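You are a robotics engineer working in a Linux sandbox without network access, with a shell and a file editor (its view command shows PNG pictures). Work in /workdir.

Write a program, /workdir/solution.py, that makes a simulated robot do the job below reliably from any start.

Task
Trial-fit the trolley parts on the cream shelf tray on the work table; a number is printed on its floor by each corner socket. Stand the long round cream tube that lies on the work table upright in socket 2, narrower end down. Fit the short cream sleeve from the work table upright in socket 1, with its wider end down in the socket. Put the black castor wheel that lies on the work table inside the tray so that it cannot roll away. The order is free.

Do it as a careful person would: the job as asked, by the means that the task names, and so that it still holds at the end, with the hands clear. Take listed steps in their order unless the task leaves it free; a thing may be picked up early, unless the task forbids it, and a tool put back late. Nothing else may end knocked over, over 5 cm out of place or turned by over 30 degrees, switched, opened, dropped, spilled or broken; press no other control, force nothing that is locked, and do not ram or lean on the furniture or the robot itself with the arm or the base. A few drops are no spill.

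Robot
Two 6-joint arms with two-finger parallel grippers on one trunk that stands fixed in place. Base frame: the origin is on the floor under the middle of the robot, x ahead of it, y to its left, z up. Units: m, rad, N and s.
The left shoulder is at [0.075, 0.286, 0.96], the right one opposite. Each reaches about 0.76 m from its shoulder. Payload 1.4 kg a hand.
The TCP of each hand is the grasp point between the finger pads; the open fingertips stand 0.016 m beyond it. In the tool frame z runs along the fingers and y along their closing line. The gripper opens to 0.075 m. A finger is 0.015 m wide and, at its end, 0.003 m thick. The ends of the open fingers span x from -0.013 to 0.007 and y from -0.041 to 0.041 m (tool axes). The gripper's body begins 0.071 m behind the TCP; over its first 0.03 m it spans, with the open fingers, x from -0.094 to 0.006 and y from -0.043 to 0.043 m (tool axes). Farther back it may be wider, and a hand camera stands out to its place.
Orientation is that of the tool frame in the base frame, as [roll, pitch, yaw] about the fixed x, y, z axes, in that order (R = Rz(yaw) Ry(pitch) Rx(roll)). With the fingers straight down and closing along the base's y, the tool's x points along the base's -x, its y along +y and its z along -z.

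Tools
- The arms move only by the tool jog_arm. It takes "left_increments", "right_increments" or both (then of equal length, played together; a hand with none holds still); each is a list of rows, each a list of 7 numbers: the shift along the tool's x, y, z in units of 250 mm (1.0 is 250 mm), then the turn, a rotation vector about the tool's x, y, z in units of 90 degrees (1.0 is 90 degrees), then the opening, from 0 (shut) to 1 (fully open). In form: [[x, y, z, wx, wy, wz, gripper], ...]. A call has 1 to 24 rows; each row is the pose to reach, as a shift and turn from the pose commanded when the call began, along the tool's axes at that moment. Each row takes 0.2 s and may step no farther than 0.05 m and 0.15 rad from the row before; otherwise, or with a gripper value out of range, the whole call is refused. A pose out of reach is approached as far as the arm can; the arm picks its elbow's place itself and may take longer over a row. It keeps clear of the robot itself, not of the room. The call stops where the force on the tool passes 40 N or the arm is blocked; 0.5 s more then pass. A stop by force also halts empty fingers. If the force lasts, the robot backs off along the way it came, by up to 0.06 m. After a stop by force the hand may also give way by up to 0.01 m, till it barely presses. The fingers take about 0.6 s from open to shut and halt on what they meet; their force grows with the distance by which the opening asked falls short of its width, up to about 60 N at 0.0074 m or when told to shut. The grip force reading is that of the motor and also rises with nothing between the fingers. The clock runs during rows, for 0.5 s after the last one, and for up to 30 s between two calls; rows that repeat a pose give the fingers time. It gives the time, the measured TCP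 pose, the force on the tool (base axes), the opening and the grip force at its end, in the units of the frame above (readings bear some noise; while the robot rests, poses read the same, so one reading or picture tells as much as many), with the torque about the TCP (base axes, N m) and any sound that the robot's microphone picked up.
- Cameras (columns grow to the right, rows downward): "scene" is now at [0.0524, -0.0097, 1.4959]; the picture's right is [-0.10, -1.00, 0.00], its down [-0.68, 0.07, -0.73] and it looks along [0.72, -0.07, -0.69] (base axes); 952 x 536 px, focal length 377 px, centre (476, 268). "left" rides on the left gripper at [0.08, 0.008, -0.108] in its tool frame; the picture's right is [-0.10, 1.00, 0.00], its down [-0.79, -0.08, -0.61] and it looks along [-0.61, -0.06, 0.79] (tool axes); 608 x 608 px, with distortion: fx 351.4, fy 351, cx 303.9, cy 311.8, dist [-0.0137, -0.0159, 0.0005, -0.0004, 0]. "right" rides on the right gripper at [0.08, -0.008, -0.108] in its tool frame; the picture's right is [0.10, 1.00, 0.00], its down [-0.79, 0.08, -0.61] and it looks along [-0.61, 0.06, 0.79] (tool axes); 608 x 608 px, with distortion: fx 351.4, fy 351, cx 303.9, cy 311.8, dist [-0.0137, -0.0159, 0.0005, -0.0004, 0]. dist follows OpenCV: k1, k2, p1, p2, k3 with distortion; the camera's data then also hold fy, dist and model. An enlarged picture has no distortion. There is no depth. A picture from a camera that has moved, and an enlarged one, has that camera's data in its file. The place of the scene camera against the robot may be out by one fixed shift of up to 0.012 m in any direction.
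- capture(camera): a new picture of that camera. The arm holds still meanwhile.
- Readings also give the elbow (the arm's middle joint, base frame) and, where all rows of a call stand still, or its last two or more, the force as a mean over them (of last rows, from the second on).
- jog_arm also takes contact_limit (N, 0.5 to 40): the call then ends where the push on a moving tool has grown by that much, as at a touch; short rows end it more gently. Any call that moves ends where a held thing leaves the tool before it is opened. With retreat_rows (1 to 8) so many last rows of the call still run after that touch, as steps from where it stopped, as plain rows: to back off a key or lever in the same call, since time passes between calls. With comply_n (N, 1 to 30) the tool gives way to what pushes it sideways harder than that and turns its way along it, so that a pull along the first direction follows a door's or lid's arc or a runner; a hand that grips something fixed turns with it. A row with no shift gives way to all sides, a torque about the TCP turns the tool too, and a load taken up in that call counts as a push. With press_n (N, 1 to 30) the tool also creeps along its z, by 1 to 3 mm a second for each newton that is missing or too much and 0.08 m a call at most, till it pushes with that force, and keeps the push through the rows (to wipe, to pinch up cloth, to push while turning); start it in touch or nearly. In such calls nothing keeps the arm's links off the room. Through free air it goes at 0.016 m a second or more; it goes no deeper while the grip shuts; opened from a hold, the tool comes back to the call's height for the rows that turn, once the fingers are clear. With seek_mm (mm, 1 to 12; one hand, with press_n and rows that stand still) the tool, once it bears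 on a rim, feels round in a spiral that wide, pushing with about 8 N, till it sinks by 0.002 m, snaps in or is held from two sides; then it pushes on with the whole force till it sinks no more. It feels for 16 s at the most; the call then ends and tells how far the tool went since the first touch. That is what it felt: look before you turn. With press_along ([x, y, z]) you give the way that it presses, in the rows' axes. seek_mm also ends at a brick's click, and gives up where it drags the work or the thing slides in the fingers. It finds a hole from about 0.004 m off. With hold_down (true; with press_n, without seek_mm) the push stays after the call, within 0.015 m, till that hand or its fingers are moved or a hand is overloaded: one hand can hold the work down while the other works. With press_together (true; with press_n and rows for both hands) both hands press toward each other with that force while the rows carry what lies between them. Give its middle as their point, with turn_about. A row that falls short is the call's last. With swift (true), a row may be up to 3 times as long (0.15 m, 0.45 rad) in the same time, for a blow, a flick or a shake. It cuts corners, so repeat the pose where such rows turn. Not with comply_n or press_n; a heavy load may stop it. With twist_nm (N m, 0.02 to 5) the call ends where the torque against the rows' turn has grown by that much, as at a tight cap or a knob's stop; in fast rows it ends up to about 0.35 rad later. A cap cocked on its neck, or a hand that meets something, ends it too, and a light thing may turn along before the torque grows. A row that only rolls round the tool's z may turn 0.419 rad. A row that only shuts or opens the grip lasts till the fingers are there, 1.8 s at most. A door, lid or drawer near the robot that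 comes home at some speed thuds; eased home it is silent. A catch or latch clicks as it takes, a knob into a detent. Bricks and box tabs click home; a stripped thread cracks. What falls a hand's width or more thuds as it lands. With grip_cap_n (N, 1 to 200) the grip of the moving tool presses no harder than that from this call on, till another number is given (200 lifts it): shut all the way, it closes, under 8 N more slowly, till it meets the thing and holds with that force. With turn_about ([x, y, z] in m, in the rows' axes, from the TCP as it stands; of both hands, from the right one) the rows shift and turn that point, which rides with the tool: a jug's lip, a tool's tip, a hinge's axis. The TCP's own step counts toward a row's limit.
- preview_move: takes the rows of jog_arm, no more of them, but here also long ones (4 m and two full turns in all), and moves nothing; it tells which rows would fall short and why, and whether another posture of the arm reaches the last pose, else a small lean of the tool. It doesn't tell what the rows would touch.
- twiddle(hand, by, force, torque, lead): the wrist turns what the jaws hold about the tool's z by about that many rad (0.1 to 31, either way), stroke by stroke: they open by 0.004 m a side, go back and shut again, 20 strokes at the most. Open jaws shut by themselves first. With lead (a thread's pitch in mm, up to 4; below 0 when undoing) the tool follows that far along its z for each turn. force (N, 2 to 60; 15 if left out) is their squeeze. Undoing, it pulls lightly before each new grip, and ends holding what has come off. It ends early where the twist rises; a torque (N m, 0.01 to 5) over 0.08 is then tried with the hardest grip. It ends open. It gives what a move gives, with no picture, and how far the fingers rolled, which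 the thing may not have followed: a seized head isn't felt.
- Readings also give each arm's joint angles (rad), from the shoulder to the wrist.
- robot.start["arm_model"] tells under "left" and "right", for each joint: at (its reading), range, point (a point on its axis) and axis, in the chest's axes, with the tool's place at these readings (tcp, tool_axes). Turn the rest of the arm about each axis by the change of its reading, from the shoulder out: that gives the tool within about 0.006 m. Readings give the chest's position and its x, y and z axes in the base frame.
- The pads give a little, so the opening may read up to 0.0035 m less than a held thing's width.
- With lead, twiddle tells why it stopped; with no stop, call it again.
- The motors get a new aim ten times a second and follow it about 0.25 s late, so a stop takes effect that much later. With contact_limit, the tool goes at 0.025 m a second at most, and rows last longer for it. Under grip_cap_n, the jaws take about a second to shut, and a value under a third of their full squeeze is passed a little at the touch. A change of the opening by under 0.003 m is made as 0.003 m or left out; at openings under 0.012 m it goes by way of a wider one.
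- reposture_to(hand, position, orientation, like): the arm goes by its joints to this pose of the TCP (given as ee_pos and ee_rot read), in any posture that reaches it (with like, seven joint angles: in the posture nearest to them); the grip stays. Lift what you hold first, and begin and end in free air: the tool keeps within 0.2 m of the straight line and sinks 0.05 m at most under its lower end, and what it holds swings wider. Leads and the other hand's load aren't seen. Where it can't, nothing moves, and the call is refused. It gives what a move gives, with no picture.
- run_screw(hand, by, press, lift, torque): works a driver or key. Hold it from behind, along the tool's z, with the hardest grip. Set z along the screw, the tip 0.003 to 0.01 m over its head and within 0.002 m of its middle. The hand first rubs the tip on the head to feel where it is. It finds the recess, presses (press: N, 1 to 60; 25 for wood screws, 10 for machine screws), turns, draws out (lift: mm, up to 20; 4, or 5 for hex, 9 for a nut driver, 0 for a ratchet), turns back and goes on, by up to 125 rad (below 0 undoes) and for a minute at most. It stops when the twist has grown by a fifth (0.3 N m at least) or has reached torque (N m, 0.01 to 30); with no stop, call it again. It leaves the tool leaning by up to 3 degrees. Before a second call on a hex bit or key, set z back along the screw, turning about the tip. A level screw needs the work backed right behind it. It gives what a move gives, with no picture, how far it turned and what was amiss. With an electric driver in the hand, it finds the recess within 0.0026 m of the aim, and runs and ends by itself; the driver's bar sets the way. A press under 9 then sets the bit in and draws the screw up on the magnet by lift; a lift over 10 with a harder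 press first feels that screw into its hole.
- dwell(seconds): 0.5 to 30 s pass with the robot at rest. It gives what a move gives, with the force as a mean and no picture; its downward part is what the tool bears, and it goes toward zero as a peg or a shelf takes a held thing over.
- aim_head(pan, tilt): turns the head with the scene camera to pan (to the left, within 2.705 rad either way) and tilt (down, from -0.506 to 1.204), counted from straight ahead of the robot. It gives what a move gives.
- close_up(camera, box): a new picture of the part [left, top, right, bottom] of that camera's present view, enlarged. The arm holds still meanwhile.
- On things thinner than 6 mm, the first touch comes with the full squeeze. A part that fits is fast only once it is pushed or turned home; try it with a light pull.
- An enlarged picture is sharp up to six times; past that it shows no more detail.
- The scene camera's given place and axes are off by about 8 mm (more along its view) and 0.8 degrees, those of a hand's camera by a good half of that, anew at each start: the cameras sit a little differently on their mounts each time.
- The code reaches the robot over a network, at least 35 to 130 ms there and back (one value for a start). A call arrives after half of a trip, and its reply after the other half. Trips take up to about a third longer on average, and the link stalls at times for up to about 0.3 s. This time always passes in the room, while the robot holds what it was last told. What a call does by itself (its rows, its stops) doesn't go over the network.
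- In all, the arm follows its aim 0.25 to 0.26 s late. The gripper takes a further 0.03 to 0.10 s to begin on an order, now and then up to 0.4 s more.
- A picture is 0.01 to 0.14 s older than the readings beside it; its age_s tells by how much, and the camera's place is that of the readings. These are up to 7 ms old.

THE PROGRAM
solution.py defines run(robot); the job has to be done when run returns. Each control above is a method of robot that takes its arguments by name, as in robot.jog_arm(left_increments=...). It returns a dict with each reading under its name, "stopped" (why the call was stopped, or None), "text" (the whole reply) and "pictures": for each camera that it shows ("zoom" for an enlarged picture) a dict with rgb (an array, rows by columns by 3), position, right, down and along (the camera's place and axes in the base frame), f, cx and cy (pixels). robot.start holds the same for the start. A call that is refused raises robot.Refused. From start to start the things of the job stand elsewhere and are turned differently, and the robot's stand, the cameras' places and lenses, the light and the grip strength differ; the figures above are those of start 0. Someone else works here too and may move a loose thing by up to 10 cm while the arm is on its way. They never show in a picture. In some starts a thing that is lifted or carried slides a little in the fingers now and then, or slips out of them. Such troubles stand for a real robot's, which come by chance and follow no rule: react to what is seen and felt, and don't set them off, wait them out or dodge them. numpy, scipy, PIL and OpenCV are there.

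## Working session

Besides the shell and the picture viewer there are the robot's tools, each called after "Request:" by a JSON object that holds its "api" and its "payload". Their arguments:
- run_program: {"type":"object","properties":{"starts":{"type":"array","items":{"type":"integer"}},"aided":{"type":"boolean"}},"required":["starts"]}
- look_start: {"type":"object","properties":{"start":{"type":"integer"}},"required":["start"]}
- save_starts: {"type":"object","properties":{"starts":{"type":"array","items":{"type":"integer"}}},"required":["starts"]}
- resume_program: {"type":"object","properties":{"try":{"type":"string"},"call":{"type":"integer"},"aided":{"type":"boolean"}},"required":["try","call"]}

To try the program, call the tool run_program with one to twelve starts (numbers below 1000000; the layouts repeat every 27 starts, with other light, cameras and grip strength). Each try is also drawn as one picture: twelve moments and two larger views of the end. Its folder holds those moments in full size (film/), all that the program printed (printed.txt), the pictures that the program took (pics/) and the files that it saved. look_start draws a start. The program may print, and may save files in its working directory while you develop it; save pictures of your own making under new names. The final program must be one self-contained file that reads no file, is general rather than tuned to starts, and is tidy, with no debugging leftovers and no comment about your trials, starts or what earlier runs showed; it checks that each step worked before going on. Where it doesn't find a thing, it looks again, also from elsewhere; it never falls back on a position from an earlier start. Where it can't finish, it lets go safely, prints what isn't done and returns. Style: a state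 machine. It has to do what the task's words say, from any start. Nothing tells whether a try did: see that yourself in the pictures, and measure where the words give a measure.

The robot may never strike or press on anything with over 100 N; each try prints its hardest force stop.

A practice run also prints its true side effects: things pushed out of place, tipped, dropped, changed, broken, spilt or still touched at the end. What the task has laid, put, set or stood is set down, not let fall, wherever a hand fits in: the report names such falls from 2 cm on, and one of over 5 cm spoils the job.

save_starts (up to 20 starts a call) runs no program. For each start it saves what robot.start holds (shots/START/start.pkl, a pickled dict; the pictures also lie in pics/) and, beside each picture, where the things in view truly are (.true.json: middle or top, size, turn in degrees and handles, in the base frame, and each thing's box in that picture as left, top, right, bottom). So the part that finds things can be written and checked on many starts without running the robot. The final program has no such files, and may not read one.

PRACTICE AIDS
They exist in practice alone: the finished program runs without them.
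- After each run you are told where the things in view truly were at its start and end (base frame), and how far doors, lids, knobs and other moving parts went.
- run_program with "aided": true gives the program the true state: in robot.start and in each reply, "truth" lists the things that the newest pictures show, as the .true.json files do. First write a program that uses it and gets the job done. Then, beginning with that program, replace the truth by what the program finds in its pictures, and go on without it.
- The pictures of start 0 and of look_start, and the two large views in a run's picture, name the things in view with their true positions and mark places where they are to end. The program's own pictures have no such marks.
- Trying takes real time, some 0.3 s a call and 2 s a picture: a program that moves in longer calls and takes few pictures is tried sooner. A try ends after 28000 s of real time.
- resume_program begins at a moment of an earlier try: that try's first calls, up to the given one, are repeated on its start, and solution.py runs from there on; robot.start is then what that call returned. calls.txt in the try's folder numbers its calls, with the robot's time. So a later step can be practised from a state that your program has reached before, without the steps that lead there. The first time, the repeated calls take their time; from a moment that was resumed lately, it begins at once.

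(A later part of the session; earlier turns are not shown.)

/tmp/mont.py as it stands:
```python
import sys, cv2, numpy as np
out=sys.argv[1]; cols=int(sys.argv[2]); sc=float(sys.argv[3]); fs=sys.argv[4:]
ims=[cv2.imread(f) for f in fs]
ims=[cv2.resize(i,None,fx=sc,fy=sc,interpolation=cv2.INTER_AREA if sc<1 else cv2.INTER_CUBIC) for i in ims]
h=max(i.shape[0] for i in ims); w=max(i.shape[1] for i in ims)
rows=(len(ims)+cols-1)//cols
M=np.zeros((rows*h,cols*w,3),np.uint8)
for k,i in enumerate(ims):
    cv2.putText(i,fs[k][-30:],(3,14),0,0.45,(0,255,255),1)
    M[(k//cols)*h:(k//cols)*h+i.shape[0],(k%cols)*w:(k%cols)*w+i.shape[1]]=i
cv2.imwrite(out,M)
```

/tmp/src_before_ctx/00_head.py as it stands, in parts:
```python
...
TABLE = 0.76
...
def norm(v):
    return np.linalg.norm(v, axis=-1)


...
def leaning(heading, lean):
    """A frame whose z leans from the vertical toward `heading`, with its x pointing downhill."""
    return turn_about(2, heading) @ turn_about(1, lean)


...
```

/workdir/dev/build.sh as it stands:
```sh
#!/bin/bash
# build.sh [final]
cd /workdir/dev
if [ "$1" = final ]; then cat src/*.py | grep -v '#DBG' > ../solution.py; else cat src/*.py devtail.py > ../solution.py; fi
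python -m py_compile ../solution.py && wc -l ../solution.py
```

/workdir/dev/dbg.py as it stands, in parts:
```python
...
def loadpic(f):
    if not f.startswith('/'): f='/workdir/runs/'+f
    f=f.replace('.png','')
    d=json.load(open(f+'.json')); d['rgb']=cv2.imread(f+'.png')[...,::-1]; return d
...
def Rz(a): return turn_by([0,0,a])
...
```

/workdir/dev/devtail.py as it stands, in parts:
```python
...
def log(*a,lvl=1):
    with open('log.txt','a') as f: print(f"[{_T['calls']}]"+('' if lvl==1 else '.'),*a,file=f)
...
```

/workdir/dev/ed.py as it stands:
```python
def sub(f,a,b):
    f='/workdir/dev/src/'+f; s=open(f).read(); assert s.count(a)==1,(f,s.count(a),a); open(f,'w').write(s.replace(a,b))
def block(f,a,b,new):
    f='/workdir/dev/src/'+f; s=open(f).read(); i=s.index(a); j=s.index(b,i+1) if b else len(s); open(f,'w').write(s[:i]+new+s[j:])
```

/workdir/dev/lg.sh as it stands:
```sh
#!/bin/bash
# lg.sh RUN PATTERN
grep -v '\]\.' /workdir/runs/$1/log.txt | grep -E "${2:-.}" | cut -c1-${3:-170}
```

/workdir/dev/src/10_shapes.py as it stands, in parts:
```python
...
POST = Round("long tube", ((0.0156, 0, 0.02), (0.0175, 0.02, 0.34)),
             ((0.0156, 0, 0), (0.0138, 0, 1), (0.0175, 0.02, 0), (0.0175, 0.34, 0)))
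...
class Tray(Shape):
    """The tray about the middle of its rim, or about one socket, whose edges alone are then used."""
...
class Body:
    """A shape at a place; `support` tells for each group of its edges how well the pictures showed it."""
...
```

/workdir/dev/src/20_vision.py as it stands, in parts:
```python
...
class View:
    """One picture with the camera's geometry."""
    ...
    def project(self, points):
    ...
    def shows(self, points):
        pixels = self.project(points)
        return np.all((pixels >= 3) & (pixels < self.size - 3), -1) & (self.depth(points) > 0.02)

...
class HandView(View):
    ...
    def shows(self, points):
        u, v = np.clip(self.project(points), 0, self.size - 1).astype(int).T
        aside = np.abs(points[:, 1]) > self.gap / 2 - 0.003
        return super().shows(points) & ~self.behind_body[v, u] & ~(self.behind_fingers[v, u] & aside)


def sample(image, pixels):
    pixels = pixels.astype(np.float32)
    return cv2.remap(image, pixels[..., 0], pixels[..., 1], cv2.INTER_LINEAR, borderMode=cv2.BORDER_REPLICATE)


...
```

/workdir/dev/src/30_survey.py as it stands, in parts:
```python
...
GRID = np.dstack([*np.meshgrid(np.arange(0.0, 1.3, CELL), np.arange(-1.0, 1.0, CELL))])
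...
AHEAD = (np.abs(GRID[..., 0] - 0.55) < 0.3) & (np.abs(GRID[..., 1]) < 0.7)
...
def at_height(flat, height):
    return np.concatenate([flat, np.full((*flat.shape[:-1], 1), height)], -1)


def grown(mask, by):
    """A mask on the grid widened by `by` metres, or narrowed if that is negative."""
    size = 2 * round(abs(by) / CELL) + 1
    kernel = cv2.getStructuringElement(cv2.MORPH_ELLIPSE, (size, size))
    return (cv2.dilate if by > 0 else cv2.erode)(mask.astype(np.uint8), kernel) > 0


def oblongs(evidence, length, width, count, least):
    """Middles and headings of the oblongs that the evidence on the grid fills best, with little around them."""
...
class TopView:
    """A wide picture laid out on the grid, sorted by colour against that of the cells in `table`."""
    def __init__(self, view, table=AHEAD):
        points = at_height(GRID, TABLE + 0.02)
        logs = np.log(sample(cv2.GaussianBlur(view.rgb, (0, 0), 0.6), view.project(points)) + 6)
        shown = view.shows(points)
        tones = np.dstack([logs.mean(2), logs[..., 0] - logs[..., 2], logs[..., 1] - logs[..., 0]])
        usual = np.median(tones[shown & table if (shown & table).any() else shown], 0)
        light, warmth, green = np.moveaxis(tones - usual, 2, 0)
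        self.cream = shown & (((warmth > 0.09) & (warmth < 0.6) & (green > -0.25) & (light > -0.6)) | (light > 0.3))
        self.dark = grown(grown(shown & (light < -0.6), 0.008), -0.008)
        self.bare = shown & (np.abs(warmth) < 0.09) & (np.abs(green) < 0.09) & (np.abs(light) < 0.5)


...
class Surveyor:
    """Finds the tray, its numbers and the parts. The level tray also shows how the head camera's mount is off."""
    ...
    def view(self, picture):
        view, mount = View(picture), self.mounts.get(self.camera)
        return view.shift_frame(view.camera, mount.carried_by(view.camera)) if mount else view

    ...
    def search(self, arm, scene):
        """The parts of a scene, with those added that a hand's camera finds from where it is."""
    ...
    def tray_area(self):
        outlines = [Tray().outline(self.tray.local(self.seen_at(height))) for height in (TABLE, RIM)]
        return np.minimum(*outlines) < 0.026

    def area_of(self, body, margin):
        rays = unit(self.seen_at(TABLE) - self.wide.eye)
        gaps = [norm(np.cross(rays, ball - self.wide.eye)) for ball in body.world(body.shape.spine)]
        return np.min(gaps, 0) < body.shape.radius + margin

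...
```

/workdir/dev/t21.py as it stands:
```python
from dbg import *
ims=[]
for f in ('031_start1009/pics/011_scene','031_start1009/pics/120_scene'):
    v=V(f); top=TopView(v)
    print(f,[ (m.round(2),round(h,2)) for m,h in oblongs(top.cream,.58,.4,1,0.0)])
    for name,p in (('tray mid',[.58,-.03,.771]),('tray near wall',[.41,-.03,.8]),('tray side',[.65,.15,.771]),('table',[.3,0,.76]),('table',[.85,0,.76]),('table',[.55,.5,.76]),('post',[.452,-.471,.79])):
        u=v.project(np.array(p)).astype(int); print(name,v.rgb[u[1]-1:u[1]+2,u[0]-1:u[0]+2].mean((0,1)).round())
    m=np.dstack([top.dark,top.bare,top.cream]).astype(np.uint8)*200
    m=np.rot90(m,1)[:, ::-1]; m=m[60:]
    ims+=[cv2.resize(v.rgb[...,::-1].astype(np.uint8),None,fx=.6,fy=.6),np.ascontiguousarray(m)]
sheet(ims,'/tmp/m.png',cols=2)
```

```bash
cd /workdir/dev; cat > t23.py <<'EOF'
# colour step under other exposures and casts
from dbg import *
import re,collections
runs=sorted(glob.glob('/workdir/runs/030_*')+glob.glob('/workdir/runs/029_*')+glob.glob('/workdir/runs/027_*'))[int(sys.argv[1])::int(sys.argv[2])]
res=collections.defaultdict(list)
for d in runs:
    L=open(d+'/log.txt').read()
    g=lambda n:np.array(eval(re.search(n+r' (\[.*?\])',L)[1]))/1000
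    tray=Body(Tray(),g('tray'),Rz(np.radians(float(re.search(r'tray \[.*?\] (\S+)',L)[1]))))
    post,sl,ca=g('trolley post'),g('short sleeve'),g('castor wheel')
    f=[f for f in sorted(glob.glob(d+'/pics/*_scene.png')) if '000_' not in f][0]; p=loadpic(f)
    v=View(p); pts=at_height(GRID,TABLE+.02); now=np.median(sample(v.rgb,v.project(pts))[v.shows(pts)&AHEAD],0)
    for name,want in (('as is',now),('1009',[205,186,161]),('1009+',[228,206,178]),('white',[215,220,214]),('blue',[175,208,222]),('warm',[165,140,115]),('dark',[80,83,80]),('darkblue',[72,88,96])):
        if (np.array(want)<now).any() and (p['rgb'].max(2)>250).mean()>.01 and name!='as is': continue
        v=View({**p,'rgb':np.clip(p['rgb']*(np.array(want)/now),0,255)}); top=TopView(v)
        S=Surveyor(None); S.wide=v; S.tray=tray; area=S.tray_area()
        def rank(ev,size,true,n,least):
            o=oblongs(ev,*size,n,least); r=[i for i,(m,h) in enumerate(o) if norm(m-true[:2])<.05]
            return r[0] if r else 'X'
        P=Body(POST,post-.17*leaning(np.radians(float(re.search(r'trolley post .* head (\S+)',L)[1])),np.pi/2)[:,2],leaning(np.radians(float(re.search(r'trolley post .* head (\S+)',L)[1])),np.pi/2))
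        near=(norm(GRID-[.45,0])<.3)&~area
        res[name].append(''.join(map(str,(rank(top.cream,(.58,.4),tray.origin,1,.4),rank(top.cream&~area,(.34,.036),post,5,.2),rank(top.cream&~area&~S.area_of(P,.006),(.045,.045),sl,5,.2),rank(top.dark,(.045,.045),ca,5,.2)))))
for k,v in res.items(): print(k.ljust(9),' '.join(v))
EOF
(python3 t23.py 0 2 > /tmp/o1 & python3 t23.py 1 2 >/tmp/o2; wait); cat /tmp/o1 /tmp/o2
```

```text
Traceback (most recent call last):
  File "/workdir/dev/t23.py", line 22, in <module>
    res[name].append(''.join(map(str,(rank(top.cream,(.58,.4),tray.origin,1,.4),rank(top.cream&~area,(.34,.036),post,5,.2),rank(top.cream&~area&~S.area_of(P,.006),(.045,.045),sl,5,.2),rank(top.dark,(.045,.045),ca,5,.2)))))
                                                                                                                           ~~~~^^^^^^^^^^^^^^^^^^^^^^^^^^^^^^^^^^^^^^^^^^^^^^^^^^^^^^^^
  File "/workdir/dev/t23.py", line 18, in rank
    o=oblongs(ev,*size,n,least); r=[i for i,(m,h) in enumerate(o) if norm(m-true[:2])<.05]
                                                                     ^^^^^^^^^^^^^^^^^^^^
ValueError: The truth value of an array with more than one element is ambiguous. Use a.any() or a.all()
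Traceback (most recent call last):
  File "/workdir/dev/t23.py", line 22, in <module>
    res[name].append(''.join(map(str,(rank(top.cream,(.58,.4),tray.origin,1,.4),rank(top.cream&~area,(.34,.036),post,5,.2),rank(top.cream&~area&~S.area_of(P,.006),(.045,.045),sl,5,.2),rank(top.dark,(.045,.045),ca,5,.2)))))
                                                                                                                           ~~~~^^^^^^^^^^^^^^^^^^^^^^^^^^^^^^^^^^^^^^^^^^^^^^^^^^^^^^^^
  File "/workdir/dev/t23.py", line 18, in rank
    o=oblongs(ev,*size,n,least); r=[i for i,(m,h) in enumerate(o) if norm(m-true[:2])<.05]
                                                                     ^^^^^^^^^^^^^^^^^^^^
ValueError: The truth value of an array with more than one element is ambiguous. Use a.any() or a.all()
```

```bash
cd /workdir/dev; sed -i "s/L=open(d+'\/log.txt').read()/L=''.join(l for l in open(d+'\/log.txt') if 'cand' not in l)/" t23.py; (python3 t23.py 0 2 > /tmp/o1 & python3 t23.py 1 2 >/tmp/o2; wait); cat /tmp/o1 /tmp/o2
```

```text
as is     0000 0X00 0000 0000 0000 0000 0000 0000 0000 0000 0000 0000 0010
1009      XX00 XX00 XX00 XX00 XX00 XX00 X100 XX00 XX00 XX00 XX00
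1009+     XX10 XX00 XX30 XX00 XX00 XX00 XX00 XX20 XX00 XX20 XX00 XX40
white     XX00 XX00 XX00 XX00 XX00 XX00 XX00 XX00 XX00 XX00 XX00 XX00 XX30
blue      0000 0000 0000 0000 0000 0000 0000 0000 0000 0000 0000 0020
warm      0000 0000 0000 0000 0000 0000 0000 0000 0000
dark      0000 0000 0000 0000 0000 0000 0000 0000 0000
darkblue  0000 0000 0000 0000 0000 0000 0000 0000 0000
as is     0000 0000 0000 0000 0000 0000 0004 0000 0010 0000 0002 0000 0000
1009      0X00 XX00 X000 XX20 X100 XX00 XX04 XX00 XX20 X000 XX02 XX00 XX00
1009+     XX00 XX10 XX00 XX20 XX00 XX10 XX04 XX00 XXX0 XX00 XX02 XX00 XX00
white     XX00 XX00 X000 XX00 XX00 XX00 XX04 XX00 XX20 XX00 XX02 XX00 XX20
blue      0000 0000 0000 0000 0000 0000 0004 0000 0000 0000 0002 0000 0000
warm      0000 0000 0010 0000 0000 0000 0010 0000 0002 0000
dark      0000 0000 0000 0000 0000 0000 0010 0000 0002 0000
darkblue  0000 0000 0000 0000 0000 0000 0020 0000 0002 0000
```

```bash
cd /workdir/dev; cat > /tmp/e3.py <<'EOF'
import sys; sys.path.insert(0,'/workdir/dev')
from ed import *
sub('30_survey.py','''        logs = np.log(sample(cv2.GaussianBlur(view.rgb, (0, 0), 0.6), view.project(points)) + 6)
        shown = view.shows(points)
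        tones = np.dstack([logs.mean(2), logs[..., 0] - logs[..., 2], logs[..., 1] - logs[..., 0]])
        usual = np.median(tones[shown & table if (shown & table).any() else shown], 0)
        light, warmth, green = np.moveaxis(tones - usual, 2, 0)
        self.cream = shown & (((warmth > 0.09) & (warmth < 0.6) & (green > -0.25) & (light > -0.6)) | (light > 0.3))
        self.dark = grown(grown(shown & (light < -0.6), 0.008), -0.008)
        self.bare = shown & (np.abs(warmth) < 0.09) & (np.abs(green) < 0.09) & (np.abs(light) < 0.5)
''','''        colours, shown = sample(cv2.GaussianBlur(view.rgb, (0, 0), 0.6), view.project(points)), view.shows(points)
        usual = np.median(colours[shown & table if (shown & table).any() else shown], 0)
        logs = np.log((colours + 6) / (usual + 6))
        light, warmth, green = logs.mean(2), logs[..., 0] - logs[..., 2], logs[..., 1] - logs[..., 0]
        yellowish = (warmth > 0.09) & (warmth < 0.6) & (green > -0.25) & (light > -0.6)
        overexposed = (np.median(colours, 2) > max(240, (np.median(usual) + 255) / 2))
        self.cream = shown & (yellowish | overexposed | (light > 0.3))
        self.dark = grown(grown(shown & (light < -0.6), 0.008), -0.008)
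        self.bare = shown & ~overexposed & (np.abs(warmth) < 0.09) & (np.abs(green) < 0.09) & (np.abs(light) < 0.5)
''')
sub('30_survey.py',"(np.median(colours, 2) > max(240, (np.median(usual) + 255) / 2))","np.median(colours, 2) > max(240, (np.median(usual) + 255) / 2)")
EOF
python3 /tmp/e3.py; (python3 t23.py 0 2 > /tmp/o1 & python3 t23.py 1 2 >/tmp/o2; wait); cat /tmp/o1 /tmp/o2; python3 t21.py >/dev/null
```

```text
as is     0000 0000 0000 0000 0000 0000 0000 0000 0000 0000 0000 0000 0020
1009      0000 0000 0000 0000 0000 0000 0000 0000 0000 0000 0000
1009+     0000 0000 0010 0000 0000 0000 0000 0020 0000 0000 0000 0040
white     0000 0000 0000 0000 0000 0000 0000 0000 0000 0000 0000 0000 0040
blue      0000 0000 0000 0000 0000 0000 0000 0000 0000 0000 0000 0000
warm      0000 0000 0000 0000 0000 0000 0000 0000 0000
dark      0000 0000 0000 0000 0000 0000 0000 0000 0000
darkblue  0000 0000 0000 0000 0000 0000 0000 0000 0000
as is     0000 0000 0000 0000 0000 0000 0004 0000 0010 0000 0002 0000 0000
1009      0000 0000 0000 0000 0000 0000 0004 0000 0020 0000 0002 0000 0010
1009+     0000 0000 0000 0010 0000 0000 0004 0000 00X0 0000 0002 0000 0020
white     0000 0000 0000 0000 0000 0000 0004 0000 0030 0000 0002 0000 0020
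blue      0000 0000 0000 0000 0000 0000 0004 0000 0000 0000 0002 0000 0000
warm      0000 0000 0000 0000 0000 0000 0020 0000 0002 0010
dark      0000 0000 0000 0000 0000 0000 0030 0000 0002 0000
darkblue  0000 0000 0000 0000 0000 0000 0020 0000 0002 0000
```

View /tmp/m.png

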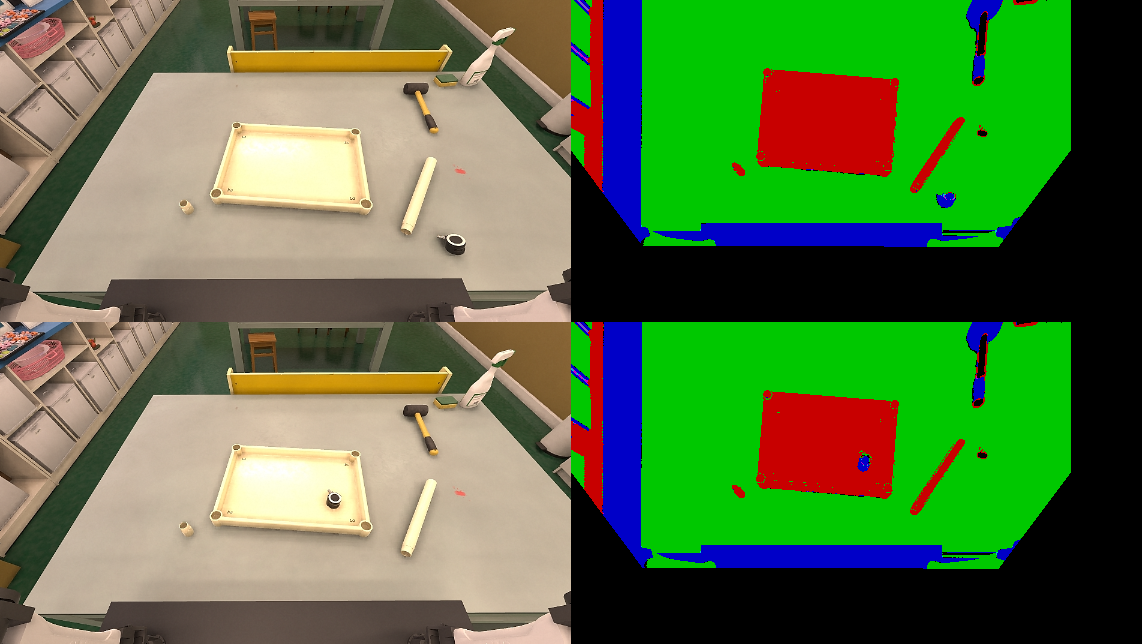

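```bash
cd /workdir/dev; sed -n '/^class TopView/,/^@dataclass/p' src/30_survey.py; grep -n "0.58, 0.4" src/30_survey.py; cat hook_drop.py; ls ../runs | tail -3; wc -l ../solution.py; grep -c overexposed ../solution.py
```

```text
class TopView:
    """A wide picture laid out on the grid, sorted by colour against that of the cells in `table`."""

    def __init__(self, view, table=AHEAD):
        points = at_height(GRID, TABLE + 0.02)
        colours, shown = sample(cv2.GaussianBlur(view.rgb, (0, 0), 0.6), view.project(points)), view.shows(points)
        usual = np.median(colours[shown & table if (shown & table).any() else shown], 0)
        logs = np.log((colours + 6) / (usual + 6))
        light, warmth, green = logs.mean(2), logs[..., 0] - logs[..., 2], logs[..., 1] - logs[..., 0]
        yellowish = (warmth > 0.09) & (warmth < 0.6) & (green > -0.25) & (light > -0.6)
        overexposed = np.median(colours, 2) > max(240, (np.median(usual) + 255) / 2)
        self.cream = shown & (yellowish | overexposed | (light > 0.3))
        self.dark = grown(grown(shown & (light < -0.6), 0.008), -0.008)
        self.bare = shown & ~overexposed & (np.abs(warmth) < 0.09) & (np.abs(green) < 0.09) & (np.abs(light) < 0.5)


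@dataclass
170:        found = oblongs(TopView(self.wide).cream, 0.58, 0.4, 1, 0.4)

_pick, _choose = Job.pick, Job.choose
_D = {'n': {SLEEVE: 0, POST: 0}, 'rng': None}
def choose(self):
    log('TRUTH', {k: _T['truth'].get(k) for k in ('trolley post', 'short sleeve')})
    self.surveyor.zoom(self.scene.tray.origin, 2.6)
    for shape in sorted((POST, SLEEVE), key=lambda s: _D['n'][s]):
        if shape in self.scene.parts and _D['n'][shape] < (3 if shape is POST else 2) and self.rounds < 9:
            self.move = Planner(self.scene, self.failed_grasps).next_move(shape)
            if not self.move:
                log('NOMOVE', shape.name); print('NOMOVE', shape.name); _D['n'][shape] = 9; continue
            self.arm = self.arms[self.move.arm]
            log("move", shape.name, self.arm.name, GRASPS[shape][self.move.grasp].round(2), self.move.gap)
            return State.PICK
    return State.END
def pick(self):
    _pick(self)
    arm = self.arm; shape = arm.held.shape; tray = self.scene.tray
    rng = _D['rng'] = _D['rng'] or np.random.default_rng(int(abs(tray.origin[0]) * 1e6))
    _D['n'][shape] += 1
    for k in range(3000):
        spot = tray.world(rng.uniform(-1, 1, 3) * Tray.CORNERS[2] * 0.85)
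        a = np.arctan2(*(spot - arm.linkage.base)[1::-1]) - np.arctan2(*(arm.tool.origin - arm.linkage.base)[1::-1])
        R = turn_about(2, a + rng.uniform(-1, 1)) @ arm.tool.rotation @ turn_about(1, rng.uniform(-0.6, 0.6))
        tool = pose(spot, R); sp = arm.held.carried_by(tool).world(shape.spine)
        tool = tool.moved((spot - sp.mean(0)) * FLAT + (RIM + rng.uniform(0.035, 0.08) - sp[:, 2].min()) * UP)
        if arm.slack(tool) > 0.03 and hand_room(tool.origin, tool.rotation, 0.06, self.obstacles()) > 0.02:
            try:
                arm.travel(tool, self.obstacles()); break
            except Trouble as t:
                if not arm.held: raise
    arm.held = None
    arm.set_opening(0.07)
    raise Trouble('dropped ' + shape.name)
Job.pick, Job.choose = pick, choose
031_start1009
031_start1010
031_start1011
1888 ../solution.py
0
```

```bash
cd /workdir/dev; sed -i 's/oblongs(TopView(self.wide).cream, 0.58, 0.4, 1, 0.4)/oblongs(TopView(self.wide).cream, 0.58, 0.4, 1, 0.15)/' src/30_survey.py; cat > hook_bright.py <<'EOF'

_run2 = run
class _Bright:
    def __init__(s, r):
        s._r, s.Refused, s.gain = r, r.Refused, {}
        for name, p in r.start['pictures'].items():
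            rgb = np.asarray(p['rgb'])[..., :3].astype(float)
            if name == 'scene':
                v = View(p); pts = at_height(GRID, TABLE + .02)
                now = np.quantile(sample(v.rgb, v.project(pts))[v.shows(pts) & AHEAD], .6, axis=0)
            else:
                now = np.quantile(rgb.reshape(-1, 3), .7, axis=0)
            s.gain[name] = np.maximum(np.array([220, 205, 185]) / now, 1)
        log('gains', {k: v.round(2) for k, v in s.gain.items()})
        s.start = {**r.start, 'pictures': {n: s.lit(p, n) for n, p in r.start['pictures'].items()}}
    def lit(s, p, name):
        return {**p, 'rgb': np.clip(np.asarray(p['rgb'])[..., :3] * s.gain[name], 0, 255).astype(np.uint8)}
    def __getattr__(s, n):
        f = getattr(s._r, n)
        def g(**k):
            r = f(**k)
            if n in ('capture', 'close_up'):
                r = {**r, 'pictures': {key: s.lit(p, k['camera']) for key, p in r['pictures'].items()}}
            return r
        return g
def run(robot):
    _run2(_Bright(robot))
EOF
./build.sh; cat hook_bright.py >> ../solution.py; python3 -m py_compile ../solution.py
```

```text
1977 ../solution.py
```

Request:
{"api": "run_program", "payload": {"starts": [1009,40,61,1002], "aided": true}}

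```text
start 1009: the program ran to its end; ended at 367 s after 201 calls; force stops 0; side effects: none; picture: runs/033_start1009/film.png
truly, at the start (base frame, m): trolley post middle [0.452, -0.471, 0.777], turned -124.0 degrees; shelf tray socket number 2 top [0.435, 0.237, 0.785], turned 175.0 degrees; castor middle [0.296, -0.485, 0.768], turned 140.0 degrees; shelf tray top [0.579, -0.026, 0.771], turned 175.0 degrees; short sleeve middle [0.393, 0.332, 0.787], turned 88.0 degrees; shelf tray socket number 1 top [0.764, 0.209, 0.785], turned 175.0 degrees; castor wheel middle [0.273, -0.502, 0.799], turned to 57.9 degrees (shut 0.0, open 360.0); shelf tray middle [0.579, -0.026, 0.783], turned 175.0 degrees; castor swivel middle [0.274, -0.5, 0.784], turned to -8.3 degrees (shut 0.0, open 360.0); castor wheel middle [0.262, -0.509, 0.778], turned to 58.6 degrees (shut 0.0, open 360.0)
truly, at the end (base frame, m): trolley post middle [0.436, 0.239, 0.955], turned 52.0 degrees; shelf tray socket number 2 top [0.436, 0.239, 0.785], turned 176.0 degrees; shelf tray top [0.583, -0.022, 0.771], turned 176.0 degrees; short sleeve middle [0.765, 0.216, 0.811], turned 46.0 degrees; shelf tray socket number 1 top [0.765, 0.216, 0.785], turned 176.0 degrees
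truly, parts that move: castor wheel turns from 0 (shut) to 360 (open) degrees: 57.9 at the start, 57.9 to 58.6 on the way, 57.9 at the end; castor swivel turns from 0 (shut) to 360 (open) degrees: -8.3 at the start, -8.3 to -7 on the way, -7 at the end; castor wheel turns from 0 (shut) to 360 (open) degrees: 58.9 at the start, 58 to 58.9 on the way, 58 at the end; castor wheel turns from 0 (shut) to 360 (open) degrees: 58.9 at the start, 58 to 58.9 on the way, 58 at the end; castor wheel turns from 0 (shut) to 360 (open) degrees: 58.9 at the start, 57.9 to 58.9 on the way, 57.9 at the end; castor wheel turns from 0 (shut) to 360 (open) degrees: 58.9 at the start, 57.9 to 58.9 on the way, 57.9 at the end; castor wheel turns from 0 (shut) to 360 (open) degrees: 58.9 at the start, 57.9 to 58.9 on the way, 57.9 at the end; castor wheel turns from 0 (shut) to 360 (open) degrees: 58.9 at the start, 57.9 to 58.9 on the way, 57.9 at the end
All three parts are in place.

start 40: the program ran to its end; ended at 558 s after 334 calls; force stops 0; side effects: none; picture: runs/033_start40/film.png
truly, at the start (base frame, m): trolley post middle [0.402, -0.321, 0.777], turned -124.0 degrees; shelf tray socket number 2 top [0.803, 0.202, 0.785], turned 91.0 degrees; castor middle [0.246, -0.335, 0.768], turned 140.0 degrees; shelf tray top [0.555, 0.034, 0.771], turned 91.0 degrees; short sleeve middle [0.463, 0.339, 0.787], turned -26.0 degrees; shelf tray socket number 1 top [0.807, -0.128, 0.785], turned 91.0 degrees; castor wheel middle [0.223, -0.352, 0.799], turned to 57.9 degrees (shut 0.0, open 360.0); castor swivel middle [0.224, -0.35, 0.784], turned to -8.3 degrees (shut 0.0, open 360.0); castor wheel middle [0.213, -0.359, 0.778], turned to 58.6 degrees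 (shut 0.0, open 360.0); shelf tray middle [0.555, 0.034, 0.783], turned 91.0 degrees
truly, at the end (base frame, m): trolley post middle [0.787, 0.217, 0.955], turned -31.0 degrees; shelf tray socket number 2 top [0.787, 0.217, 0.785], turned 92.0 degrees; castor middle [0.38, 0.011, 0.792], turned -151.0 degrees; shelf tray top [0.544, 0.042, 0.771], turned 92.0 degrees; short sleeve middle [0.801, -0.112, 0.811], turned -86.0 degrees; shelf tray socket number 1 top [0.801, -0.112, 0.785], turned 92.0 degrees
truly, parts that move: castor wheel turns from 0 (shut) to 360 (open) degrees: 57.9 at the start, 57.9 to 59 on the way, 58 at the end; castor swivel turns from 0 (shut) to 360 (open) degrees: -8.3 at the start, -8.3 to -8.3 on the way, -8.3 at the end; castor wheel turns from 0 (shut) to 360 (open) degrees: 59 at the start, 58 to 59 on the way, 58 at the end; castor wheel turns from 0 (shut) to 360 (open) degrees: 59 at the start, 58 to 59 on the way, 58 at the end; castor wheel turns from 0 (shut) to 360 (open) degrees: 59 at the start, 58 to 59 on the way, 58 at the end; castor wheel turns from 0 (shut) to 360 (open) degrees: 59 at the start, 58 to 59 on the way, 58 at the end; castor wheel turns from 0 (shut) to 360 (open) degrees: 59 at the start, 58 to 59 on the way, 58 at the end; castor wheel turns from 0 (shut) to 360 (open) degrees: 59 at the start, 58 to 59 on the way, 58 at the end
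pick: the short sleeve isn't where it was seen
All three parts are in place.

start 61: the program ran to its end; ended at 503 s after 290 calls; force stops 0; side effects: none; picture: runs/033_start61/film.png
truly, at the start (base frame, m): trolley post middle [0.452, -0.471, 0.777], turned -124.0 degrees; shelf tray socket number 2 top [0.8, 0.175, 0.785], turned 91.0 degrees; castor middle [0.296, -0.485, 0.768], turned 140.0 degrees; shelf tray top [0.553, 0.005, 0.771], turned 91.0 degrees; short sleeve middle [0.449, 0.259, 0.787], turned 3.0 degrees; shelf tray socket number 1 top [0.806, -0.155, 0.785], turned 91.0 degrees; castor wheel middle [0.273, -0.502, 0.799], turned to 57.9 degrees (shut 0.0, open 360.0); castor swivel middle [0.274, -0.5, 0.784], turned to -8.3 degrees (shut 0.0, open 360.0); castor wheel middle [0.262, -0.509, 0.778], turned to 58.6 degrees (shut 0.0, open 360.0); shelf tray middle [0.553, 0.005, 0.783], turned 91.0 degrees
truly, at the end (base frame, m): trolley post middle [0.787, 0.187, 0.955], turned -46.0 degrees; shelf tray socket number 2 top [0.787, 0.187, 0.785], turned 92.0 degrees; castor middle [0.45, -0.044, 0.792], turned 146.0 degrees; shelf tray top [0.543, 0.012, 0.771], turned 92.0 degrees; short sleeve middle [0.8, -0.142, 0.811], turned -4.0 degrees; shelf tray socket number 1 top [0.8, -0.142, 0.785], turned 92.0 degrees
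truly, parts that move: castor wheel turns from 0 (shut) to 360 (open) degrees: 57.9 at the start, 57.9 to 58.6 on the way, 57.9 at the end; castor swivel turns from 0 (shut) to 360 (open) degrees: -8.3 at the start, -8.4 to -8.3 on the way, -8.4 at the end; castor wheel turns from 0 (shut) to 360 (open) degrees: 59.2 at the start, 57.9 to 59.2 on the way, 57.9 at the end; castor wheel turns from 0 (shut) to 360 (open) degrees: 58.7 at the start, 57.9 to 58.7 on the way, 57.9 at the end; castor wheel turns from 0 (shut) to 360 (open) degrees: 58.7 at the start, 57.9 to 58.7 on the way, 57.9 at the end; castor wheel turns from 0 (shut) to 360 (open) degrees: 58.7 at the start, 57.9 to 58.7 on the way, 57.9 at the end; castor wheel turns from 0 (shut) to 360 (open) degrees: 58.7 at the start, 57.9 to 58.7 on the way, 57.9 at the end; castor wheel turns from 0 (shut) to 360 (open) degrees: 58.7 at the start, 57.9 to 58.7 on the way, 57.9 at the end
All three parts are in place.

start 1002: the program ran to its end; ended at 282 s after 164 calls; force stops 0; side effects: none; picture: runs/033_start1002/film.png
truly, at the start (base frame, m): trolley post middle [0.502, -0.421, 0.777], turned -124.0 degrees; shelf tray socket number 2 top [0.491, -0.171, 0.785], turned -92.0 degrees; castor middle [0.346, -0.435, 0.768], turned 140.0 degrees; shelf tray top [0.746, -0.014, 0.771], turned -92.0 degrees; short sleeve middle [0.31, 0.202, 0.787], turned 149.0 degrees; castor wheel middle [0.323, -0.452, 0.799], turned to 57.9 degrees (shut 0.0, open 360.0); castor wheel middle [0.312, -0.459, 0.778], turned to 58.6 degrees (shut 0.0, open 360.0); castor swivel middle [0.324, -0.45, 0.784], turned to -8.3 degrees (shut 0.0, open 360.0)
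truly, at the end (base frame, m): trolley post middle [0.493, -0.167, 0.955], turned 36.0 degrees; shelf tray socket number 2 top [0.493, -0.167, 0.785], turned -92.0 degrees; castor middle [0.614, -0.044, 0.792], turned 144.0 degrees; shelf tray top [0.749, -0.012, 0.771], turned -92.0 degrees; short sleeve middle [0.506, 0.163, 0.811], turned 123.0 degrees; shelf tray socket number 1 top [0.506, 0.163, 0.785], turned -92.0 degrees
truly, parts that move: castor wheel turns from 0 (shut) to 360 (open) degrees: 57.9 at the start, 57.9 to 58.6 on the way, 57.9 at the end; castor swivel turns from 0 (shut) to 360 (open) degrees: -8.3 at the start, -8.6 to -8.3 on the way, -8.6 at the end; castor wheel turns from 0 (shut) to 360 (open) degrees: 58.8 at the start, 58 to 58.8 on the way, 58 at the end; castor wheel turns from 0 (shut) to 360 (open) degrees: 57.7 at the start, 57.7 to 58 on the way, 58 at the end; castor wheel turns from 0 (shut) to 360 (open) degrees: 57.7 at the start, 57.7 to 58 on the way, 58 at the end; castor wheel turns from 0 (shut) to 360 (open) degrees: 57.7 at the start, 57.7 to 58 on the way, 58 at the end; castor wheel turns from 0 (shut) to 360 (open) degrees: 57.7 at the start, 57.7 to 58 on the way, 58 at the end; castor wheel turns from 0 (shut) to 360 (open) degrees: 57.7 at the start, 57.7 to 58 on the way, 58 at the end
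All three parts are in place.
```

```bash
cd /workdir; python3 - <<'EOF'
import glob,re,numpy as np
def stats(dirs):
    L=[l for d in dirs for l in open(d+'/log.txt') if 'cand' not in l]
    for name,pat in (('tray',r'tray \[.*?\] \S+ (\S+) '),('castor',r'castor wheel \[.*?\] q (\S+)'),('sleeve',r'short sleeve \[.*?\] q (\S+)'),('post',r'trolley post \[.*?\] q (\S+)'),('sightR',r'sight Round \((\S+),'),('sightW',r'sight Wheel \((\S+),'),('sightT',r'sight Tray \((\S+),'),('held',r'held \((\S+),'),('depth',r'depth \((\S+),'),('wall',r'wall \((\S+),'),('calib',r'calib .*\], (\S+)\)')):
        q=[float(m[1]) for l in L if (m:=re.search(pat,l))]
        print('  ',name,len(q),np.percentile(q,[0,10,50]).round(2))
    print('  notfound',sum('NOT FOUND' in l for l in L),'none',sum(' None' in l and ('sight' in l or 'held' in l or 'depth None' in l) for l in L))
print('bright');stats(glob.glob('runs/033_*'))
print('normal');stats(glob.glob('runs/030_*'))
EOF
dev/lg.sh 033_start1009 'castor wheel \[' 150 | tail -2; dev/lg.sh 033_start40 'TROUBLE|sight Round|short sleeve \[' 150 | head -12
```

```text
bright
   tray 27 [0.69 0.71 0.83]
   castor 27 [0.64 0.67 0.72]
   sleeve 27 [0.6  0.61 0.69]
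   post 27 [0.69 0.8  0.82]
   sightR 53 [0.26 0.69 0.78]
   sightW 13 [0.75 0.76 0.8 ]
   sightT 30 [0.74 0.8  0.84]
   held 46 [0.45 0.68 0.79]
   depth 17 [0.33 0.41 0.77]
   wall 6 [0.94 0.94 0.96]
   calib 8 [0.91 0.91 0.92]
  notfound 0 none 1
normal
   tray 70 [0.69 0.72 0.82]
   castor 70 [0.54 0.58 0.71]
   sleeve 70 [0.58 0.62 0.7 ]
   post 70 [0.69 0.8  0.81]
   sightR 153 [0.33 0.73 0.81]
   sightW 42 [0.48 0.62 0.77]
   sightT 77 [0.69 0.76 0.83]
   held 126 [0.65 0.73 0.82]
   depth 32 [0.33 0.42 0.7 ]
   wall 14 [0.81 0.94 0.98]
   calib 16 [0.8  0.87 0.92]
  notfound 0 none 1
[175]    castor wheel [475.1, -155.1, 800.5] q 0.83 lean 28.9 head 17.7 err [-3.9, 0.9, 1.5] None DONE 
[201]    castor wheel [514.8, -158.5, 799.3] q 0.81 lean 28.8 head 19.0 err [-3.2, 0.5, 0.3] None DONE 
[17]    short sleeve [451.4, 335.3, 787.7] q 0.72 lean 0.3 head 23.7 err [-11.6, -3.7, 0.7] 0  [-346.4, 465.4, -44.3]
[54]    short sleeve [451.3, 335.2, 788.0] q 0.72 lean 0.2 head 15.7 err [-11.7, -3.8, 1.0] 0  [-346.6, 465.3, -44.0]
[83]    short sleeve [451.2, 335.1, 788.2] q 0.72 lean 0.3 head 25.8 err [-11.8, -3.9, 1.2] 0  [-268.3, 488.8, -43.8]
[87]   sight Round (0.82, [-8.4, 6.0, 13.0], [-1.9, 2.5, 1.3])
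[89]   sight Round (0.75, [1.2, -0.0, -0.9], [-0.0, 0.0, 0.0])
[91]   sight Round (0.75, [1.2, 1.0, -0.7], [-0.1, -0.4, 0.1])
[93]   sight Round (0.76, [1.2, 0.3, -0.5], [0.2, -0.2, -0.1])
[96]   sight Round (0.8, [-0.3, -0.4, -0.3], [-0.0, -0.1, 0.0])
[124]    short sleeve [494.1, 65.8, 796.4] q 0.67 lean 0.3 head -1.8 err [-8.9, -3.2, -1.6] 0  [-225.5, 219.6, -35.6]
[128]   sight Round (0.69, [-4.3, -4.7, 3.2], [0.3, 3.1, -0.4])
[130]   sight Round (0.69, [-1.8, 0.4, 5.4], [-0.3, -0.2, 0.4])
[132]   sight Round (0.26, [-1.9, -6.3, -0.6], [1.9, 5.5, -2.6])
```

```bash
cd /workdir; for r in 033_start40 030_start99 030_start68; do echo $r; dev/lg.sh $r 'TROUBLE|sight Round|move short|off ' 120 | grep -B5 -A2 TROUBLE; done; ls runs/033_start40/snap | grep -E '^13[02]'; python3 /tmp/mont.py /tmp/m.png 2 0.6 runs/033_start40/snap/130_*.jpg runs/033_start40/snap/132_*.jpg
```

```text
033_start40
[128]   sight Round (0.69, [-4.3, -4.7, 3.2], [0.3, 3.1, -0.4])
[128]   off 0.08 [-8.7, -1.4, 7.2] [-2.3, 1.7, 0.4]
[130]   sight Round (0.69, [-1.8, 0.4, 5.4], [-0.3, -0.2, 0.4])
[130]   off 0.08 [-4.4, -2.2, 5.6] [-0.0, 0.1, -0.3]
[132]   sight Round (0.26, [-1.9, -6.3, -0.6], [1.9, 5.5, -2.6])
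[132] TROUBLE the short sleeve isn't where it was seen
[156] move short sleeve PICK right [0.05 0.01 0.94 0.2  1.  ] [719.4, -153.8, 785.0] [0.1, -1.1, -14.5] True
[160]   sight Round (0.61, [-6.1, -4.4, 3.8], [-1.7, 2.0, 2.4])
030_start99
[54] move short sleeve SLIDE_TRAY left [0.05 0.01 0.61 0.   1.  ] [468.6, 91.6, 805.0] [0.0, 0.0, 0.0] False
[82] move short sleeve PICK left [0.05 0.01 0.61 0.   1.  ] [460.0, 140.0, 770.5] [0.0, -0.3, -12.3] False
[86]   sight Round (0.77, [11.4, -0.4, -7.8], [-0.5, 3.6, 0.4])
[86]   off 0.08 [9.1, -2.5, -2.7] [-1.2, 4.0, -0.2]
[88]   sight Round (0.4, [-11.1, -20.2, 11.1], [-1.8, 6.9, 1.3])
[88] TROUBLE the short sleeve isn't where it was seen
[104] move short sleeve PICK left [0.05 0.01 0.61 0.   1.  ] [460.0, 140.0, 770.5] [0.0, -0.3, -20.7] False
[108]   sight Round (0.82, [6.7, -3.9, -2.2], [-0.8, 1.1, 0.6])
030_start68
[57]   sight Round (0.81, [10.2, 11.6, 2.4], [-2.9, 4.0, 3.0])
[57]   off 0.08 [5.5, -1.5, 12.8] [2.8, 5.1, -0.1]
[59]   sight Round (0.8, [0.1, 0.5, -2.0], [0.0, -0.2, -0.0])
[59]   off 0.08 [-1.0, 3.2, -3.6] [0.0, 0.0, 0.0]
[61]   sight Round (0.33, [0.6, 7.4, -5.6], [0.0, 1.7, -0.0])
[61] TROUBLE the short sleeve isn't where it was seen
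[76] move short sleeve PICK left [0.05 0.01 0.79 0.   1.  ] [534.1, 288.8, 785.0] [0.0, -0.1, -34.2] True
[80]   sight Round (0.85, [7.3, 11.4, 1.6], [-3.0, 2.6, 3.0])
130_3.jpg
132_4.jpg
```

View /tmp/m.png

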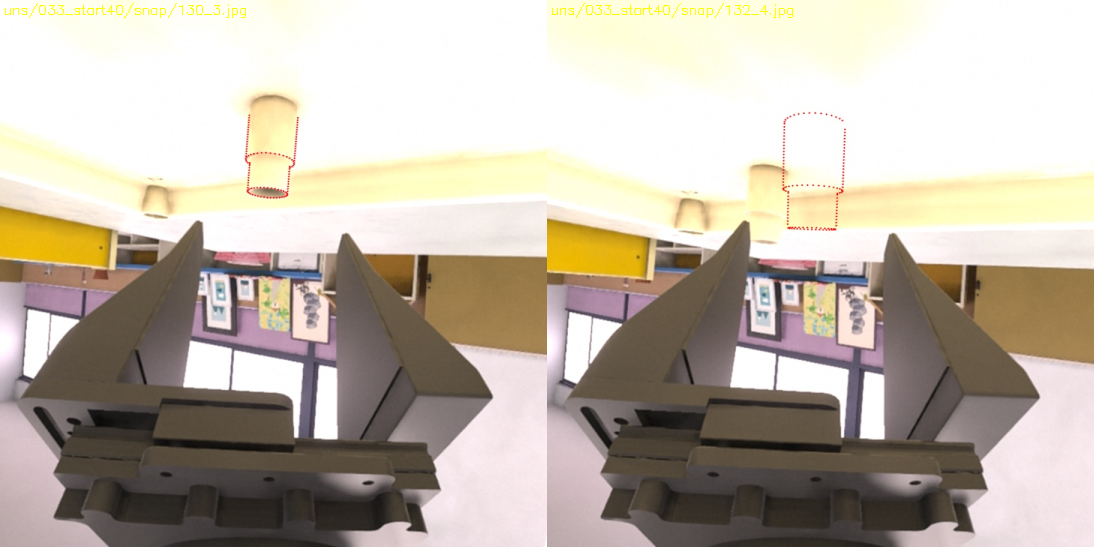

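```bash
cd /workdir; dev/build.sh final; awk 'length>120' solution.py; grep -c "_Bright\|DBG\|truth\|log(\"" solution.py; grep -n overexposed solution.py; cp solution.py dev/final_v2.py; md5sum solution.py
```

```text
1889 ../solution.py
0
621:        overexposed = np.median(colours, 2) > max(240, (np.median(usual) + 255) / 2)
622:        self.cream = shown & (yellowish | overexposed | (light > 0.3))
624:        self.bare = shown & ~overexposed & (np.abs(warmth) < 0.09) & (np.abs(green) < 0.09) & (np.abs(light) < 0.5)
a4471be85953b1552a729f0d8d6e1f4e  solution.py
```

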